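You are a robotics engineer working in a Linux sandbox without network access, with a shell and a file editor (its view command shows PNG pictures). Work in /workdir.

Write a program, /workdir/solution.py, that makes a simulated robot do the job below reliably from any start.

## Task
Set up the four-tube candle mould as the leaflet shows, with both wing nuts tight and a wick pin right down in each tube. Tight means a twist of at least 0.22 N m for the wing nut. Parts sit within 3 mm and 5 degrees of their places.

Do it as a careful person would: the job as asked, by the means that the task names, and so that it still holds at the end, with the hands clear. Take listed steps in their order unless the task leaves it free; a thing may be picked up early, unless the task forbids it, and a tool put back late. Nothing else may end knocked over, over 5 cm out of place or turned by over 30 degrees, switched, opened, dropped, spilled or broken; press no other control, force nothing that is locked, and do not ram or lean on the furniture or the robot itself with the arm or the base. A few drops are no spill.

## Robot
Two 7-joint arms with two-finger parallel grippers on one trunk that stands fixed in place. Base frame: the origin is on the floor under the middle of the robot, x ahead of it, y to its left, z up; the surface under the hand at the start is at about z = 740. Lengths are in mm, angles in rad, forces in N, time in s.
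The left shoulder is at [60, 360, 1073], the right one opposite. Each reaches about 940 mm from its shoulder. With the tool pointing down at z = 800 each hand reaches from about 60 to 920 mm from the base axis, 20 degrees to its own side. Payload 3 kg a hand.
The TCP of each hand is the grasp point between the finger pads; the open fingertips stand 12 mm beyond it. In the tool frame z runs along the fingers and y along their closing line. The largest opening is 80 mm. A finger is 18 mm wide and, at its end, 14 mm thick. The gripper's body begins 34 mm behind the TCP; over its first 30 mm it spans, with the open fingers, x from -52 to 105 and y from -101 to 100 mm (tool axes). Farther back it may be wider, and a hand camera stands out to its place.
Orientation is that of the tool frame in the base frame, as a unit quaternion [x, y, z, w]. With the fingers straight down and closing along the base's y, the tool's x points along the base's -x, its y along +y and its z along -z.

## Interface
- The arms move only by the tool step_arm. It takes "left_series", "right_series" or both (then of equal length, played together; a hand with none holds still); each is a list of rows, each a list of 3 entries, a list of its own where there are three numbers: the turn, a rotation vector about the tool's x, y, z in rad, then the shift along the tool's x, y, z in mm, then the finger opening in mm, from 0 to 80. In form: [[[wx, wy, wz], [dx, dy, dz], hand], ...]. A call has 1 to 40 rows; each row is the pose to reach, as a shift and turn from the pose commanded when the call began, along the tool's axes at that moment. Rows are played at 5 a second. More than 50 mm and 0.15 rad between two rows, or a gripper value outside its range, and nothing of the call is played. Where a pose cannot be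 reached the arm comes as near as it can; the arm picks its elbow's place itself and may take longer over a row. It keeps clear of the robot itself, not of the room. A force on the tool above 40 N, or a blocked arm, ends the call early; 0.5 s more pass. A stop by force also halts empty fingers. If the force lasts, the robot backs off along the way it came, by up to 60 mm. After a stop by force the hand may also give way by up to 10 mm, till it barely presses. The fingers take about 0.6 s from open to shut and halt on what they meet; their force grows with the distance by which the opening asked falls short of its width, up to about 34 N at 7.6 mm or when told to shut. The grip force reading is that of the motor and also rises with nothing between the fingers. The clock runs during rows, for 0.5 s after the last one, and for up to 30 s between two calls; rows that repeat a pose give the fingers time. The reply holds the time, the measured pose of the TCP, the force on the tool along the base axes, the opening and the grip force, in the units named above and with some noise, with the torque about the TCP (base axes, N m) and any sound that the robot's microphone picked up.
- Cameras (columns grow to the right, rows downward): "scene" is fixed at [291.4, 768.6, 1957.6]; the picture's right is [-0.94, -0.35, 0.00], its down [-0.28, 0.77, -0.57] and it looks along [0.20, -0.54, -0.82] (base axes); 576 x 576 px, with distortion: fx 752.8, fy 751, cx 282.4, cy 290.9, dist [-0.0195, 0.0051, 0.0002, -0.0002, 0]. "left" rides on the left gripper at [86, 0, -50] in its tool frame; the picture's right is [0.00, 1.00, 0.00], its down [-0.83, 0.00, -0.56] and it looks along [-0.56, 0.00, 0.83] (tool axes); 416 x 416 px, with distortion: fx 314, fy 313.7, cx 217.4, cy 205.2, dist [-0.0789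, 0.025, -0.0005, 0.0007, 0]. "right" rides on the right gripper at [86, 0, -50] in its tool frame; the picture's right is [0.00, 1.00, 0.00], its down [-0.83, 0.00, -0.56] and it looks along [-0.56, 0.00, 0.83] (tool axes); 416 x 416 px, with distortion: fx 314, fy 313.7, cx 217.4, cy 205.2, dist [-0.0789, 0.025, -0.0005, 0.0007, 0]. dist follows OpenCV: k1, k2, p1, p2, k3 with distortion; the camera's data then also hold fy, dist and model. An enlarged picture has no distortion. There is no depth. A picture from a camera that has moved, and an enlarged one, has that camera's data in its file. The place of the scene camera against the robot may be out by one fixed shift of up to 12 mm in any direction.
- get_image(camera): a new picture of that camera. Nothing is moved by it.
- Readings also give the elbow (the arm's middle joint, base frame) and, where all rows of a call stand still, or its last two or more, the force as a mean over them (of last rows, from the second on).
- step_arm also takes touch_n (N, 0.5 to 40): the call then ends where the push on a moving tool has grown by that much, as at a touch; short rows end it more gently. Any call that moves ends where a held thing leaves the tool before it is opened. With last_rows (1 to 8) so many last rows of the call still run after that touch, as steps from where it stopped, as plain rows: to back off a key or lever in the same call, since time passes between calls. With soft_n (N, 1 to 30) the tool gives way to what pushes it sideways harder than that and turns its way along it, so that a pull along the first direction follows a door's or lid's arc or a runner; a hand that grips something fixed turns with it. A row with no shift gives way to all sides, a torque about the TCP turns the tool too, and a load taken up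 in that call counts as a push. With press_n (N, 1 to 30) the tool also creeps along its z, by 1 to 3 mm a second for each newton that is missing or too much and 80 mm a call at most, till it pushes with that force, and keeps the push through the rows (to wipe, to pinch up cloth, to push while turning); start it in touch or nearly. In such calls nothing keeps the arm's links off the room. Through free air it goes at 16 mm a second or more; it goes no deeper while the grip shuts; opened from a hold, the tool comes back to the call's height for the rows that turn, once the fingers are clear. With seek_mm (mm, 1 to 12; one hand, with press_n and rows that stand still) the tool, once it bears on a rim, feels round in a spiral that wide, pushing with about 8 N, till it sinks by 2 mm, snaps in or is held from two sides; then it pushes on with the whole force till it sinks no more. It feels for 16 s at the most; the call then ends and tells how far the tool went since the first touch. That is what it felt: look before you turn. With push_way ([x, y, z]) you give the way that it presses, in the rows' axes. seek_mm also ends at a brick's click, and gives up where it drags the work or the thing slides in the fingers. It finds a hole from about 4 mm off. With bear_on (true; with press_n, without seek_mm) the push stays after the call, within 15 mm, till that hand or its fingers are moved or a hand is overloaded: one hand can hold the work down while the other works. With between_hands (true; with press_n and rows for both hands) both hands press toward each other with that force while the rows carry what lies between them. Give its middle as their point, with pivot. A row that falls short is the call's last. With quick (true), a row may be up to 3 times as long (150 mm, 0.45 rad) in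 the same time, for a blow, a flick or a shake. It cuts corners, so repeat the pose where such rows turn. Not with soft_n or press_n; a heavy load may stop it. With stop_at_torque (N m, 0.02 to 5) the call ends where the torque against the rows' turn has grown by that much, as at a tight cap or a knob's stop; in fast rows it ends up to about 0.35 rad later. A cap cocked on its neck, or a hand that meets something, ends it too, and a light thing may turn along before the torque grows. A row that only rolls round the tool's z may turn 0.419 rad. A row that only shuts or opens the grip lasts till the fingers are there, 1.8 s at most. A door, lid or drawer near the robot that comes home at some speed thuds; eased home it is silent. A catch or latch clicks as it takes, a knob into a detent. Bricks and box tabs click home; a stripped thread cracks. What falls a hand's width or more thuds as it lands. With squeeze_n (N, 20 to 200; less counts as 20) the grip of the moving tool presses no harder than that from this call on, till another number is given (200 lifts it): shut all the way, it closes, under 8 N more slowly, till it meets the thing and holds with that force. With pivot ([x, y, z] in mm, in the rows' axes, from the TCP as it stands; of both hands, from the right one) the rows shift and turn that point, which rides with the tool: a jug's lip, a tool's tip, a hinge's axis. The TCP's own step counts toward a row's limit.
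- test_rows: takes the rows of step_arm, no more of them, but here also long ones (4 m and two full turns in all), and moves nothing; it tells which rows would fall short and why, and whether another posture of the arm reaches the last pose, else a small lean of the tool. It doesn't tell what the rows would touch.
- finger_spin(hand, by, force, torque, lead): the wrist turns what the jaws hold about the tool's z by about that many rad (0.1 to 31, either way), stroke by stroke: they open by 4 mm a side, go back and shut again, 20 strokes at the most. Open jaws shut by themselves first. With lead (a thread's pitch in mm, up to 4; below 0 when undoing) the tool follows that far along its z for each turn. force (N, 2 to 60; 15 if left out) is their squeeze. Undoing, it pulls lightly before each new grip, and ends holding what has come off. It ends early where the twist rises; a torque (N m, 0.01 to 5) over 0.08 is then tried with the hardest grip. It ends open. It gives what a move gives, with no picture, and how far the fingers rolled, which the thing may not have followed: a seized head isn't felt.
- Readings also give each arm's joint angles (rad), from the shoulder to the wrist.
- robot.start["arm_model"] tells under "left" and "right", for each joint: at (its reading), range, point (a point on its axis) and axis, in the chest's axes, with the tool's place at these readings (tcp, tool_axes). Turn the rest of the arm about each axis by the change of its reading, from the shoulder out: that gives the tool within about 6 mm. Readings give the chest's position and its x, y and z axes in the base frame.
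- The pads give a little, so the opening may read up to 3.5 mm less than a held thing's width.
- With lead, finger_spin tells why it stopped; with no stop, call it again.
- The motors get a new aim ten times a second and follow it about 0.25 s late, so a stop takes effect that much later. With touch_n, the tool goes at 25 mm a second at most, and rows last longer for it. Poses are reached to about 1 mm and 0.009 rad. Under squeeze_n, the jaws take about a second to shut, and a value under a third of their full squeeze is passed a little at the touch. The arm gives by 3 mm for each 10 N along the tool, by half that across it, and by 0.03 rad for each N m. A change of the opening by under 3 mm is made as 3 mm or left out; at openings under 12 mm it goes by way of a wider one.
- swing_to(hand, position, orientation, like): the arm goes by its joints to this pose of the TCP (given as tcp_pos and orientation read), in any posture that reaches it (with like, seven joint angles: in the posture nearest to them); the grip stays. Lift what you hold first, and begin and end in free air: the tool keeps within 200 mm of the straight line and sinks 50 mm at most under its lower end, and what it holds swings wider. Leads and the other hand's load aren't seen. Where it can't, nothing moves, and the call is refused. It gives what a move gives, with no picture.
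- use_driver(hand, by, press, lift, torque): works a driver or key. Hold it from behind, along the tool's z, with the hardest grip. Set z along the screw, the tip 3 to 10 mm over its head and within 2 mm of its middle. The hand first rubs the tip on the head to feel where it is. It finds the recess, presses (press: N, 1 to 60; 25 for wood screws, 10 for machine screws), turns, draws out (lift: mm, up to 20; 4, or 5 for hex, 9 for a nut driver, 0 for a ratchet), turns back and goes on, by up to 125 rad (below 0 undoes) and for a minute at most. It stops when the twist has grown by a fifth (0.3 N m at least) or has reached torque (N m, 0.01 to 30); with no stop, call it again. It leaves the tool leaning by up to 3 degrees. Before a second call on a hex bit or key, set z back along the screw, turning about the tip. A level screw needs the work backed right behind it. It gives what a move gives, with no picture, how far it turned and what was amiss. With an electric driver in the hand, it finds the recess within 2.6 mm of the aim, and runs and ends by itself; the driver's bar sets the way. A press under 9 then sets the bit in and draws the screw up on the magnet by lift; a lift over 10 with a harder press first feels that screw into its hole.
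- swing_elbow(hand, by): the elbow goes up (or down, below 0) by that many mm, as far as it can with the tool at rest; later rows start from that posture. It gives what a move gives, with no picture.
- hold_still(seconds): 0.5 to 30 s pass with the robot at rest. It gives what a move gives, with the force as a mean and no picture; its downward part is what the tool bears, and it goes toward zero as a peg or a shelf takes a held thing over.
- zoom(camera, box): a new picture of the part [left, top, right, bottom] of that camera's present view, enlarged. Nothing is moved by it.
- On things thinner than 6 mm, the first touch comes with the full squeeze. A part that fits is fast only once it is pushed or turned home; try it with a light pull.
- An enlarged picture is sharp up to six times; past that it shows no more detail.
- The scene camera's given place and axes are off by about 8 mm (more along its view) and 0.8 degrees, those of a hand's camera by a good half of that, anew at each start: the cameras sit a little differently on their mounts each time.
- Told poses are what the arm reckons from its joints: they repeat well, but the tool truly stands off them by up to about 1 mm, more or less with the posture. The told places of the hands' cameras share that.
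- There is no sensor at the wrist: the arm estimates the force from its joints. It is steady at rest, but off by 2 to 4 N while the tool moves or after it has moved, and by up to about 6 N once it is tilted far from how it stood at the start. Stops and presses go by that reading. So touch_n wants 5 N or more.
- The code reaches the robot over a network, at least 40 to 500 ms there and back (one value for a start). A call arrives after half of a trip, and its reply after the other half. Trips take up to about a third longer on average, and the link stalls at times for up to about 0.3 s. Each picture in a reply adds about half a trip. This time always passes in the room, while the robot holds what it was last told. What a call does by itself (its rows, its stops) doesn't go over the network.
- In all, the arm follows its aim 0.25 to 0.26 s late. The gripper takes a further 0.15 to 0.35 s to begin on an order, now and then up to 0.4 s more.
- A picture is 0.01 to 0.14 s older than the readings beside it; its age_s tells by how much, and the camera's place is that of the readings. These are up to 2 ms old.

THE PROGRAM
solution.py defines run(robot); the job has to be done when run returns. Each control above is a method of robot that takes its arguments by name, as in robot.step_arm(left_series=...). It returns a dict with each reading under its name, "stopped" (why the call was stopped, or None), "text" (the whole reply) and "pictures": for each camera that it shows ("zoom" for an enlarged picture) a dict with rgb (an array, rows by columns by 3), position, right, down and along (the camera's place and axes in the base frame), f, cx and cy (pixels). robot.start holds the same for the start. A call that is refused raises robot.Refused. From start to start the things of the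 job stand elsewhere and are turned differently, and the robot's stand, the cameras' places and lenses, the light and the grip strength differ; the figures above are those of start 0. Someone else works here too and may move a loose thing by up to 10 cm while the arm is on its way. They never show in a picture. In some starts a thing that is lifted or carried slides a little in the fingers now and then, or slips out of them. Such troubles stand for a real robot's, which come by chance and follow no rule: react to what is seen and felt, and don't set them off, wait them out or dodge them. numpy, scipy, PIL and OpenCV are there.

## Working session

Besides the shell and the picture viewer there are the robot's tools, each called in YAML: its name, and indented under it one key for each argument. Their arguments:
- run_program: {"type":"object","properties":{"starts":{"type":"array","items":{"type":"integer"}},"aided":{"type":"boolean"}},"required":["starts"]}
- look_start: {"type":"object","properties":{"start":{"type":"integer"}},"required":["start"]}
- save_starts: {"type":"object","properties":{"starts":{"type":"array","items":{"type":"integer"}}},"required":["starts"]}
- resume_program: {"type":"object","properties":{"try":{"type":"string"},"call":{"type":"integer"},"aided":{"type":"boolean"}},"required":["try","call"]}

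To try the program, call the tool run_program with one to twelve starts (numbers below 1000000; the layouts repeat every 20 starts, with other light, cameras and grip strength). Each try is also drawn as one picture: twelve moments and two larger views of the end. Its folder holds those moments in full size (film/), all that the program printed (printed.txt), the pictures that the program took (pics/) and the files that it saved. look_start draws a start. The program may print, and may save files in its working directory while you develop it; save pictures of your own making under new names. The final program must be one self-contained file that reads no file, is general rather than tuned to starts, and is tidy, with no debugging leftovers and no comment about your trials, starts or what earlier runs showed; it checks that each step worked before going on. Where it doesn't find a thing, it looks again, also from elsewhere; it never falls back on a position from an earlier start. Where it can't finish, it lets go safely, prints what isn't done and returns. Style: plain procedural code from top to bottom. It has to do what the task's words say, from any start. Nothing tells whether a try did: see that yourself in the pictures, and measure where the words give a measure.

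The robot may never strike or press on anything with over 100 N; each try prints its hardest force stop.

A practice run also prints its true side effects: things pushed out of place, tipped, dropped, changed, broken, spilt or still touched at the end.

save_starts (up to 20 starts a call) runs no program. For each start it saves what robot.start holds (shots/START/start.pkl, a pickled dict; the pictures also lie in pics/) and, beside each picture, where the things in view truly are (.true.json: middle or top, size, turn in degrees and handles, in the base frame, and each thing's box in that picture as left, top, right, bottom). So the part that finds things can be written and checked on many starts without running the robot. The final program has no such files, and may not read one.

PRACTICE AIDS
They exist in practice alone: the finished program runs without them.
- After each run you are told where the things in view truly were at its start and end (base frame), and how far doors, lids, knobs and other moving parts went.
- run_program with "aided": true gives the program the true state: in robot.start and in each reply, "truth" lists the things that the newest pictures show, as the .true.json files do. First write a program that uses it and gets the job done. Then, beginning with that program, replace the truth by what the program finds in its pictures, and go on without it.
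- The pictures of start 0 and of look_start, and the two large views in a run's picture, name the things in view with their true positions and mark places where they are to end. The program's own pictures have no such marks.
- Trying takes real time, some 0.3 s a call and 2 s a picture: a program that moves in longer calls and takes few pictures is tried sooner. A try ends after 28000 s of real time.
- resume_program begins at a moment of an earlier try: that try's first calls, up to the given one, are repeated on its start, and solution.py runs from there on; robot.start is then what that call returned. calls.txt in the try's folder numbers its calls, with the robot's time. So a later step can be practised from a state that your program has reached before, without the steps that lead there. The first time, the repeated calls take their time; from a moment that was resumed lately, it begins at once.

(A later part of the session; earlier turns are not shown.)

run_program:
  starts: [132,131,133,135,126,124,129]

```text
start 132: the program ran to its end; ended at 1562 s after 747 calls; force stops 0; side effects: none; picture: runs/031_start132/film.png
truly, at the start (base frame, mm): mould frame middle [642.0, 167.0, 821.0], turned 7.0 degrees; tip former middle [483.0, 426.0, 759.0], turned -87.0 degrees; mould tube middle [668.0, 435.0, 799.0], turned 97.0 degrees; wick pin middle [546.0, -303.0, 826.0], turned -90.0 degrees; tip former middle [488.0, 341.0, 759.0], turned -87.0 degrees; mould tube middle [627.0, 349.0, 799.0], turned -87.0 degrees; wick pin middle [598.0, -304.0, 826.0], turned -90.0 degrees; tip former middle [580.0, 483.0, 759.0], turned 104.0 degrees; mould tube middle [773.0, 417.0, 795.0], turned 155.0 degrees; wick pin middle [648.0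, -302.0, 826.0], turned -90.0 degrees; tip former middle [573.0, 352.0, 759.0], turned -90.0 degrees; mould tube middle [695.0, 365.0, 799.0], turned -88.0 degrees; wick pin middle [842.0, -259.0, 744.0], turned 32.0 degrees; pouring trough middle [603.0, -157.0, 756.0], turned 0.0 degrees; spacer middle [664.0, -240.0, 752.0], turned 39.0 degrees; spacer middle [708.0, -233.0, 752.0], turned -90.0 degrees
truly, at the end (base frame, mm): mould frame middle [642.0, 168.0, 821.0], turned 7.0 degrees; tip former middle [617.0, 165.0, 761.0], turned -124.0 degrees; mould tube middle [669.0, 171.0, 819.0], turned 75.0 degrees; wick pin middle [791.0, 263.0, 744.0], turned 8.0 degrees; tip former middle [720.0, 177.0, 761.0], turned 145.0 degrees; mould tube middle [565.0, 159.0, 819.0], turned -110.0 degrees; wick pin middle [666.0, 171.0, 832.0], turned -91.0 degrees; tip former middle [565.0, 159.0, 761.0], turned 50.0 degrees; mould tube middle [720.0, 177.0, 819.0], turned 12.0 degrees; wick pin middle [616.0, 165.0, 832.0], turned -84.0 degrees; tip former middle [669.0, 170.0, 761.0], turned 21.0 degrees; mould tube middle [617.0, 165.0, 819.0], turned -95.0 degrees; wick pin middle [564.0, 159.0, 832.0], turned 97.0 degrees; pouring trough middle [642.0, 168.0, 881.0], turned 7.0 degrees; spacer middle [767.0, 182.0, 886.0], turned -1.0 degrees; spacer middle [518.0, 153.0, 886.0], turned 22.0 degrees
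Setback: the right hand did not get through (out of reach)
Setback: no free way for the right hand
Setback: no free way for the right hand
Setback: no free way for the right hand
Setback: no free way for the right hand
Setback: no free way for the right hand
Setback: no free way for the right hand
Setback: no free way for the right hand
Setback: no free way for the right hand
Setback: no free way for the right hand
Setback: no free way for the right hand
Setback: no free way for the right hand
Setback: no free way for the right hand
Setback: no free way for the right hand
Setback: no free way for the right hand
Setback: no free way for the right hand
Setback: no free way for the right hand
Setback: no free way for the right hand
Setback: no free way for the right hand
Setback: no free way for the right hand
Stopped: too many setbacks with the pin
The right hand stays where it is: no free way for the right hand
Not done: pin at +78 mm

start 131: the program ran to its end; ended at 408 s after 179 calls; force stops 0; side effects: none; picture: runs/031_start131/film.png
truly, at the start (base frame, mm): mould frame middle [575.0, 76.0, 821.0], turned 54.0 degrees; tip former middle [380.0, 415.0, 759.0], turned -90.0 degrees; mould tube middle [520.0, 415.0, 799.0], turned -90.0 degrees; wick pin middle [446.0, -303.0, 826.0], turned -90.0 degrees; tip former middle [366.0, 278.0, 759.0], turned -170.0 degrees; mould tube middle [574.0, 322.0, 799.0], turned -134.0 degrees; wick pin middle [498.0, -304.0, 826.0], turned -90.0 degrees; tip former middle [464.0, 416.0, 759.0], turned -3.0 degrees; mould tube middle [675.0, 398.0, 795.0], turned 140.0 degrees; wick pin middle [550.0, -304.0, 826.0], turned -90.0 degrees; tip former middle [449.0, 330.0, 759.0], turned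 -90.0 degrees; mould tube middle [675.0, 319.0, 795.0], turned -150.0 degrees; wick pin middle [691.0, -279.0, 751.0], turned 28.0 degrees; pouring trough middle [503.0, -157.0, 756.0], turned 0.0 degrees; spacer middle [560.0, -247.0, 752.0], turned 104.0 degrees; spacer middle [630.0, -251.0, 752.0], turned 74.0 degrees
truly, at the end (base frame, mm): mould frame middle [575.0, 76.0, 821.0], turned 54.0 degrees; tip former middle [620.0, 139.0, 761.0], turned 173.0 degrees; mould tube middle [620.0, 139.0, 819.0], turned 176.0 degrees; wick pin middle [446.0, -303.0, 826.0], turned -90.0 degrees; tip former middle [560.0, 54.0, 761.0], turned -147.0 degrees; mould tube middle [529.0, 13.0, 819.0], turned -110.0 degrees; wick pin middle [498.0, -304.0, 826.0], turned -90.0 degrees; tip former middle [590.0, 97.0, 761.0], turned 159.0 degrees; mould tube middle [675.0, 398.0, 795.0], turned 140.0 degrees; wick pin middle [550.0, -304.0, 826.0], turned -90.0 degrees; tip former middle [529.0, 13.0, 761.0], turned -88.0 degrees; mould tube middle [459.0, 308.0, 761.0], turned 31.0 degrees; wick pin middle [691.0, -279.0, 751.0], turned 28.0 degrees; pouring trough middle [503.0, -157.0, 756.0], turned 0.0 degrees; spacer middle [560.0, -247.0, 752.0], turned 104.0 degrees; spacer middle [630.0, -251.0, 752.0], turned 74.0 degrees
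Setback: the left hand did not get through (stopped in row 7 (left hand): the held thing left the tool; the commanded pose is now the measured one)
Setback: no free way for the left hand
Setback: no free way for the left hand
Setback: no free way for the left hand
Setback: no free way for the left hand
Setback: no free way for the left hand
Setback: no free way for the left hand
Setback: no free way for the left hand
Setback: no free way for the left hand
Setback: no free way for the left hand
Setback: no free way for the left hand
Setback: no free way for the left hand
Setback: no free way for the left hand
Setback: no free way for the left hand
Setback: no free way for the left hand
Setback: no free way for the left hand
Setback: no free way for the left hand
Setback: no free way for the left hand
Setback: no free way for the left hand
Setback: no free way for the left hand
Stopped: too many setbacks with the tube
The left hand stays where it is: no free way for the left hand
Not done: tube at -26 mm, tube at +26 mm, trough at +0 mm, spacer at -125 mm, spacer at +125 mm, nut at -125 mm, nut at +125 mm, pin at -78 mm, pin at -26 mm, pin at +26 mm, pin at +78 mm

start 133: the program ran to its end; ended at 2240 s after 1009 calls; force stops 0; side effects: none; picture: runs/031_start133/film.png
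truly, at the start (base frame, mm): mould frame middle [579.0, 151.0, 821.0], turned -21.0 degrees; tip former middle [424.0, 444.0, 759.0], turned -88.0 degrees; mould tube middle [563.0, 449.0, 799.0], turned -88.0 degrees; wick pin middle [491.0, -299.0, 826.0], turned -90.0 degrees; tip former middle [427.0, 359.0, 759.0], turned -88.0 degrees; mould tube middle [567.0, 364.0, 799.0], turned -88.0 degrees; wick pin middle [542.0, -300.0, 826.0], turned -90.0 degrees; tip former middle [495.0, 461.0, 759.0], turned -8.0 degrees; mould tube middle [656.0, 466.0, 799.0], turned -31.0 degrees; wick pin middle [595.0, -300.0, 826.0], turned -90.0 degrees; tip former middle [499.0, 390.0, 759.0], turned -16.0 degrees; mould tube middle [724.0, 375.0, 795.0], turned 99.0 degrees; wick pin middle [834.0, -235.0, 744.0], turned -167.0 degrees; pouring trough middle [548.0, -153.0, 756.0], turned 0.0 degrees; spacer middle [578.0, -237.0, 752.0], turned -7.0 degrees; spacer middle [682.0, -242.0, 752.0], turned -110.0 degrees
truly, at the end (base frame, mm): mould frame middle [579.0, 150.0, 821.0], turned -21.0 degrees; tip former middle [507.0, 178.0, 761.0], turned -158.0 degrees; mould tube middle [555.0, 161.0, 819.0], turned -154.0 degrees; wick pin middle [491.0, -299.0, 826.0], turned -90.0 degrees; tip former middle [653.0, 123.0, 761.0], turned 71.0 degrees; mould tube middle [653.0, 123.0, 819.0], turned 102.0 degrees; wick pin middle [542.0, -300.0, 826.0], turned -90.0 degrees; tip former middle [604.0, 141.0, 761.0], turned 32.0 degrees; mould tube middle [604.0, 141.0, 819.0], turned -67.0 degrees; wick pin middle [595.0, -300.0, 826.0], turned -90.0 degrees; tip former middle [555.0, 160.0, 761.0], turned -81.0 degrees; mould tube middle [507.0, 178.0, 819.0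], turned 79.0 degrees; wick pin middle [834.0, -235.0, 744.0], turned -167.0 degrees; pouring trough middle [580.0, 151.0, 881.0], turned -21.0 degrees; spacer middle [462.0, 195.0, 887.0], turned 4.0 degrees; spacer middle [696.0, 106.0, 886.0], turned 27.0 degrees
Setback: the former is no longer where it was seen
Setback: the left hand did not get through (stopped in row 6 (left hand): the held thing left the tool; the commanded pose is now the measured one)
Setback: the right arm did not get through (stopped (right hand): the held thing left the tool; the commanded pose is now the measured one)
Setback: no nut can be brought to its seat
Setback: no nut can be brought to its seat
Setback: no nut can be brought to its seat
Setback: the nut is not where it was thought to lie
Stopped: too many setbacks with the nut
Not done: nut at +125 mm, pin at -78 mm, pin at -26 mm, pin at +26 mm, pin at +78 mm

start 135: the program ran to its end; ended at 1633 s after 774 calls; force stops 0; side effects: none; picture: runs/031_start135/film.png
truly, at the start (base frame, mm): mould frame middle [489.0, -17.0, 821.0], turned 132.0 degrees; tip former middle [325.0, 320.0, 759.0], turned -82.0 degrees; mould tube middle [476.0, 348.0, 799.0], turned -114.0 degrees; wick pin middle [402.0, -404.0, 826.0], turned -88.0 degrees; tip former middle [337.0, 236.0, 759.0], turned -82.0 degrees; mould tube middle [475.0, 255.0, 799.0], turned -82.0 degrees; wick pin middle [454.0, -402.0, 826.0], turned -88.0 degrees; tip former middle [392.0, 375.0, 759.0], turned -119.0 degrees; mould tube middle [544.0, 381.0, 799.0], turned 123.0 degrees; wick pin middle [504.0, -398.0, 826.0], turned -88.0 degrees; tip former middle [404.0, 245.0, 759.0], turned -82.0 degrees; mould tube middle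 [548.0, 280.0, 799.0], turned 14.0 degrees; wick pin middle [600.0, -381.0, 753.0], turned -171.0 degrees; pouring trough middle [454.0, -255.0, 756.0], turned 2.0 degrees; spacer middle [484.0, -323.0, 752.0], turned 119.0 degrees; spacer middle [561.0, -340.0, 752.0], turned -5.0 degrees
truly, at the end (base frame, mm): mould frame middle [489.0, -17.0, 821.0], turned 132.0 degrees; tip former middle [472.0, 2.0, 761.0], turned -84.0 degrees; mould tube middle [472.0, 2.0, 819.0], turned -131.0 degrees; wick pin middle [436.0, 41.0, 832.0], turned 43.0 degrees; tip former middle [542.0, -75.0, 761.0], turned 132.0 degrees; mould tube middle [507.0, -36.0, 819.0], turned -114.0 degrees; wick pin middle [472.0, 2.0, 832.0], turned -138.0 degrees; tip former middle [436.0, 41.0, 761.0], turned -137.0 degrees; mould tube middle [542.0, -76.0, 819.0], turned -74.0 degrees; wick pin middle [507.0, -37.0, 832.0], turned -138.0 degrees; tip former middle [507.0, -37.0, 761.0], turned -9.0 degrees; mould tube middle [437.0, 40.0, 819.0], turned -18.0 degrees; wick pin middle [541.0, -74.0, 832.0], turned 42.0 degrees; pouring trough middle [489.0, -17.0, 881.0], turned -48.0 degrees; spacer middle [573.0, -110.0, 886.0], turned -18.0 degrees; spacer middle [405.0, 76.0, 886.0], turned 56.0 degrees
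Setback: no free way for the left hand
Setback: no free way for the left hand
Setback: no free way for the left hand
Setback: the fingers did not get hold of the pin
The mould is set up.

start 126: the program ran to its end; ended at 1542 s after 729 calls; force stops 0; side effects: none; picture: runs/031_start126/film.png
truly, at the start (base frame, mm): mould frame middle [499.0, 64.0, 821.0], turned -24.0 degrees; tip former middle [339.0, 363.0, 759.0], turned -81.0 degrees; mould tube middle [477.0, 386.0, 799.0], turned -81.0 degrees; wick pin middle [396.0, -353.0, 826.0], turned -90.0 degrees; tip former middle [360.0, 249.0, 759.0], turned -134.0 degrees; mould tube middle [501.0, 283.0, 799.0], turned -30.0 degrees; wick pin middle [448.0, -354.0, 826.0], turned -90.0 degrees; tip former middle [406.0, 374.0, 759.0], turned -81.0 degrees; mould tube middle [542.0, 439.0, 799.0], turned -66.0 degrees; wick pin middle [500.0, -353.0, 826.0], turned -90.0 degrees; tip former middle [432.0, 322.0, 759.0], turned -1.0 degrees; mould tube middle [560.0, 314.0, 799.0], turned -81.0 degrees; wick pin middle [594.0, -333.0, 753.0], turned -151.0 degrees; pouring trough middle [453.0, -207.0, 756.0], turned 0.0 degrees; spacer middle [491.0, -257.0, 752.0], turned 87.0 degrees; spacer middle [545.0, -274.0, 752.0], turned -125.0 degrees
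truly, at the end (base frame, mm): mould frame middle [499.0, 64.0, 821.0], turned -24.0 degrees; tip former middle [427.0, 96.0, 761.0], turned -149.0 degrees; mould tube middle [474.0, 75.0, 819.0], turned -134.0 degrees; wick pin middle [426.0, 96.0, 832.0], turned -114.0 degrees; tip former middle [570.0, 33.0, 761.0], turned 84.0 degrees; mould tube middle [570.0, 33.0, 819.0], turned 171.0 degrees; wick pin middle [473.0, 75.0, 832.0], turned -114.0 degrees; tip former middle [474.0, 75.0, 761.0], turned 0.0 degrees; mould tube middle [523.0, 53.0, 819.0], turned -119.0 degrees; wick pin middle [522.0, 54.0, 832.0], turned -114.0 degrees; tip former middle [522.0, 53.0, 761.0], turned 36.0 degrees; mould tube middle [427.0, 96.0, 819.0], turned -119.0 degrees; wick pin middle [569.0, 33.0, 832.0], turned -114.0 degrees; pouring trough middle [498.0, 64.0, 881.0], turned -24.0 degrees; spacer middle [613.0, 13.0, 886.0], turned 131.0 degrees; spacer middle [385.0, 115.0, 886.0], turned -149.0 degrees
Setback: the right hand did not get through (stopped in row 5 (right hand): the held thing left the tool; the commanded pose is now the measured one)
Setback: the pin does not sit right
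The mould is set up.

start 124: the program ran to its end; ended at 1313 s after 656 calls; force stops 0; side effects: none; picture: runs/031_start124/film.png
truly, at the start (base frame, mm): mould frame middle [480.0, 19.0, 821.0], turned -40.0 degrees; tip former middle [333.0, 373.0, 759.0], turned -88.0 degrees; mould tube middle [486.0, 352.0, 799.0], turned -32.0 degrees; wick pin middle [396.0, -353.0, 826.0], turned -90.0 degrees; tip former middle [369.0, 294.0, 759.0], turned -17.0 degrees; mould tube middle [475.0, 292.0, 799.0], turned -88.0 degrees; wick pin middle [448.0, -354.0, 826.0], turned -90.0 degrees; tip former middle [394.0, 411.0, 759.0], turned 82.0 degrees; mould tube middle [546.0, 356.0, 799.0], turned -133.0 degrees; wick pin middle [498.0, -352.0, 826.0], turned -90.0 degrees; tip former middle [495.0, 419.0, 759.0], turned 138.0 degrees; mould tube middle [545.0, 294.0, 799.0], turned -88.0 degrees; wick pin middle [552.0, -354.0, 826.0], turned -90.0 degrees; pouring trough middle [453.0, -207.0, 756.0], turned 0.0 degrees; spacer middle [503.0, -283.0, 752.0], turned -90.0 degrees; spacer middle [555.0, -271.0, 752.0], turned 38.0 degrees
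truly, at the end (base frame, mm): mould frame middle [480.0, 19.0, 821.0], turned -40.0 degrees; tip former middle [460.0, 36.0, 761.0], turned -98.0 degrees; mould tube middle [500.0, 2.0, 819.0], turned -119.0 degrees; wick pin middle [420.0, 70.0, 832.0], turned -129.0 degrees; tip former middle [421.0, 69.0, 761.0], turned 2.0 degrees; mould tube middle [460.0, 35.0, 819.0], turned -85.0 degrees; wick pin middle [460.0, 36.0, 832.0], turned -130.0 degrees; tip former middle [540.0, -31.0, 761.0], turned -104.0 degrees; mould tube middle [421.0, 69.0, 819.0], turned -173.0 degrees; wick pin middle [500.0, 3.0, 832.0], turned -130.0 degrees; tip former middle [500.0, 2.0, 761.0], turned 35.0 degrees; mould tube middle [540.0, -32.0, 819.0], turned 126.0 degrees; wick pin middle [539.0, -31.0, 832.0], turned -130.0 degrees; pouring trough middle [480.0, 19.0, 881.0], turned -40.0 degrees; spacer middle [385.0, 100.0, 886.0], turned 111.0 degrees; spacer middle [575.0, -62.0, 886.0], turned -31.0 degrees
The mould is set up.

start 129: the program ran to its end; ended at 1666 s after 721 calls; force stops 0; side effects: none; picture: runs/031_start129/film.png
truly, at the start (base frame, mm): mould frame middle [601.0, -2.0, 821.0], turned 162.0 degrees; tip former middle [441.0, 388.0, 759.0], turned -90.0 degrees; mould tube middle [581.0, 388.0, 799.0], turned -90.0 degrees; wick pin middle [506.0, -360.0, 826.0], turned -90.0 degrees; tip former middle [421.0, 322.0, 759.0], turned 140.0 degrees; mould tube middle [580.0, 303.0, 799.0], turned -90.0 degrees; wick pin middle [557.0, -360.0, 826.0], turned -90.0 degrees; tip former middle [527.0, 388.0, 759.0], turned -180.0 degrees; mould tube middle [673.0, 406.0, 799.0], turned -81.0 degrees; wick pin middle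 [608.0, -358.0, 826.0], turned -90.0 degrees; tip former middle [508.0, 303.0, 759.0], turned -90.0 degrees; mould tube middle [670.0, 325.0, 799.0], turned 95.0 degrees; wick pin middle [741.0, -295.0, 753.0], turned 93.0 degrees; pouring trough middle [563.0, -213.0, 756.0], turned 0.0 degrees; spacer middle [598.0, -313.0, 752.0], turned -104.0 degrees; spacer middle [668.0, -289.0, 752.0], turned -91.0 degrees
truly, at the end (base frame, mm): mould frame middle [601.0, -2.0, 821.0], turned 162.0 degrees; tip former middle [676.0, -26.0, 761.0], turned 112.0 degrees; mould tube middle [676.0, -26.0, 819.0], turned 102.0 degrees; wick pin middle [527.0, 22.0, 831.0], turned -108.0 degrees; tip former middle [528.0, 22.0, 761.0], turned 76.0 degrees; mould tube middle [577.0, 6.0, 819.0], turned -139.0 degrees; wick pin middle [576.0, 6.0, 831.0], turned -108.0 degrees; tip former middle [577.0, 6.0, 761.0], turned 86.0 degrees; mould tube middle [627.0, -10.0, 819.0], turned -114.0 degrees; wick pin middle [626.0, -10.0, 831.0], turned -108.0 degrees; tip former middle [627.0, -11.0, 761.0], turned -167.0 degrees; mould tube middle [528.0, 22.0, 819.0], turned 63.0 degrees; wick pin middle [676.0, -26.0, 831.0], turned 72.0 degrees; pouring trough middle [601.0, -2.0, 880.0], turned -18.0 degrees; spacer middle [482.0, 37.0, 885.0], turned -166.0 degrees; spacer middle [720.0, -40.0, 885.0], turned 139.0 degrees
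The mould is set up.
```

```bash
cd /workdir; ls; ls runs | tail -10; ls runs/031_start131 runs/031_start132 | head -80; cat dev/rep.sh; cat tmp/rt.py; cat dev/why_route.py
```

```text
__pycache__
dev
layouts.txt
pics
runs
shots
solution.py
src
start0
tmp
030_start66
030_start67
030_start76
031_start124
031_start126
031_start129
031_start131
031_start132
031_start133
031_start135
runs/031_start131:
calls.txt
film
film.png
fits
log.txt
noroute_0161.pkl
noroute_0162.pkl
noroute_0163.pkl
noroute_0164.pkl
noroute_0165.pkl
noroute_0166.pkl
noroute_0167.pkl
noroute_0168.pkl
noroute_0169.pkl
noroute_0170.pkl
noroute_0171.pkl
noroute_0172.pkl
noroute_0173.pkl
noroute_0174.pkl
noroute_0175.pkl
noroute_0176.pkl
noroute_0177.pkl
noroute_0178.pkl
noroute_0179.pkl
pics
printed.txt
solution.py
state_0024.pkl
state_0043.pkl
state_0063.pkl
state_0083.pkl
state_0105.pkl
state_0124.pkl
state_0144.pkl
state_0179.pkl

runs/031_start132:
calls.txt
film
film.png
fits
log.txt
noroute_0574.pkl
noroute_0604.pkl
noroute_0726.pkl
noroute_0727.pkl
noroute_0728.pkl
noroute_0729.pkl
noroute_0730.pkl
noroute_0731.pkl
noroute_0732.pkl
noroute_0733.pkl
noroute_0734.pkl
noroute_0735.pkl
noroute_0736.pkl
noroute_0737.pkl
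noroute_0738.pkl
noroute_0739.pkl
noroute_0740.pkl
noroute_0741.pkl
noroute_0742.pkl
noroute_0743.pkl
noroute_0744.pkl
noroute_0747.pkl
pics
printed.txt
solution.py
state_0024.pkl
state_0042.pkl
state_0061.pkl
state_0080.pkl
state_0100.pkl
state_0120.pkl
state_0141.pkl
state_0159.pkl
state_0178.pkl
state_0214.pkl
state_0232.pkl
state_0272.pkl
#!/bin/bash
# short report of a batch
cd /workdir
for r in runs/$1_start*; do echo "== ${r#runs/} $(grep REAL $r/log.txt | cut -d']' -f2) seeks $(grep -c seek_mm $r/log.txt) twists $(awk '/STROKE/{t=$8} /CHECKPOINT/{if(t!="")printf "%s ",t; t=""}' $r/log.txt)"
grep -nE "Setback|leant|thud|its limit|Traceback|  posture" $r/log.txt | sed -E 's/PRINT //; s/\{.*\} //; s/F \[.*open/open/' | cut -c1-${2:-170} | head -${3:-8}; done
import sys; sys.path.insert(0,'dev')
from lib import *
for f in sys.argv[1:]:
    S=pickle.load(open(f,'rb')); ARM.update(S['ARM']); WORLD.update(S['WORLD']); THINGS[:]=S['THINGS']; hand=S['hand']; target=S['target']
    t0=time.time(); r=route(hand,target); print(f,r and [forward(hand,q)[0][:3,3].round() for q in r],'%.0fs'%(time.time()-t0))
import sys; sys.path.insert(0,'dev')
from lib import *
S=pickle.load(open(sys.argv[1],'rb')); ARM.update(S['ARM']); WORLD.update(S['WORLD']); THINGS[:]=S['THINGS']; hand=S['hand']; target=S['target']
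start, held = ARM[hand]["pose"], ARM[hand]["held"]
print(hand,'start',start[:3,3],'lean %.0f yaw %.0f'%(lean_of(start),tool_yaw(hand,start)),start[:3,2],'target',target[:3,3],'lean %.0f yaw %.0f'%(lean_of(target),tool_yaw(hand,target)),target[:3,2], ARM[hand]['angles'],'wall',side_wall())
skin = np.concatenate([hand_skin(60)] + ([apply(np.linalg.inv(start), skin_of(held))] if held else []))
heights=relief(clutter(held),12,12)
for detour in (False,True):
  ends=[ARM[hand]['angles'],None]
  for level in np.arange(min(start[2, 3], target[2, 3]), 1200, 20):
    tools = [shifted(tool, max(level - tool[2, 3], 0) * UP) for tool in (start, target)]
    ends = [any_posture(hand, tool, near) for tool, near in zip(tools, ends)]
    if ends[0] is None or ends[1] is None: print('no posture',level,[e is None for e in ends]); break
    stops=[ends[0]]+[UPPER_ARM_UPRIGHT]*detour+[ends[1]]; o=''
    for first,last in zip(stops,stops[1:]):
        between = np.linspace(first, last, int(np.abs((last - first) * LEVERS).sum() / 36) + 2)
        T = np.array([forward(hand, angles)[0] for angles in between])
        chord = np.linspace(T[0, :3, 3], T[-1, :3, 3], len(T))
        for tool,a in zip(T,between):
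            p=apply(tool,skin); A=arm_skin(hand,a)
            o+='c' if not clear_of(heights,p) else 'r' if not in_room(p) else 'f' if p[:,2].min()<=TRAY+20 else 'a' if not clear_of(heights,A) else 'R' if not in_room(A) else '.'
        o+=' dev %.0f sink %.0f|'%(np.linalg.norm(T[:, :3, 3] - chord, axis=1).max(),chord[:, 2].min()-T[:, 2, 3].min())
    if int(level)//20%3==0: print(int(detour),'%.0f'%level,o)
print(ends)
```

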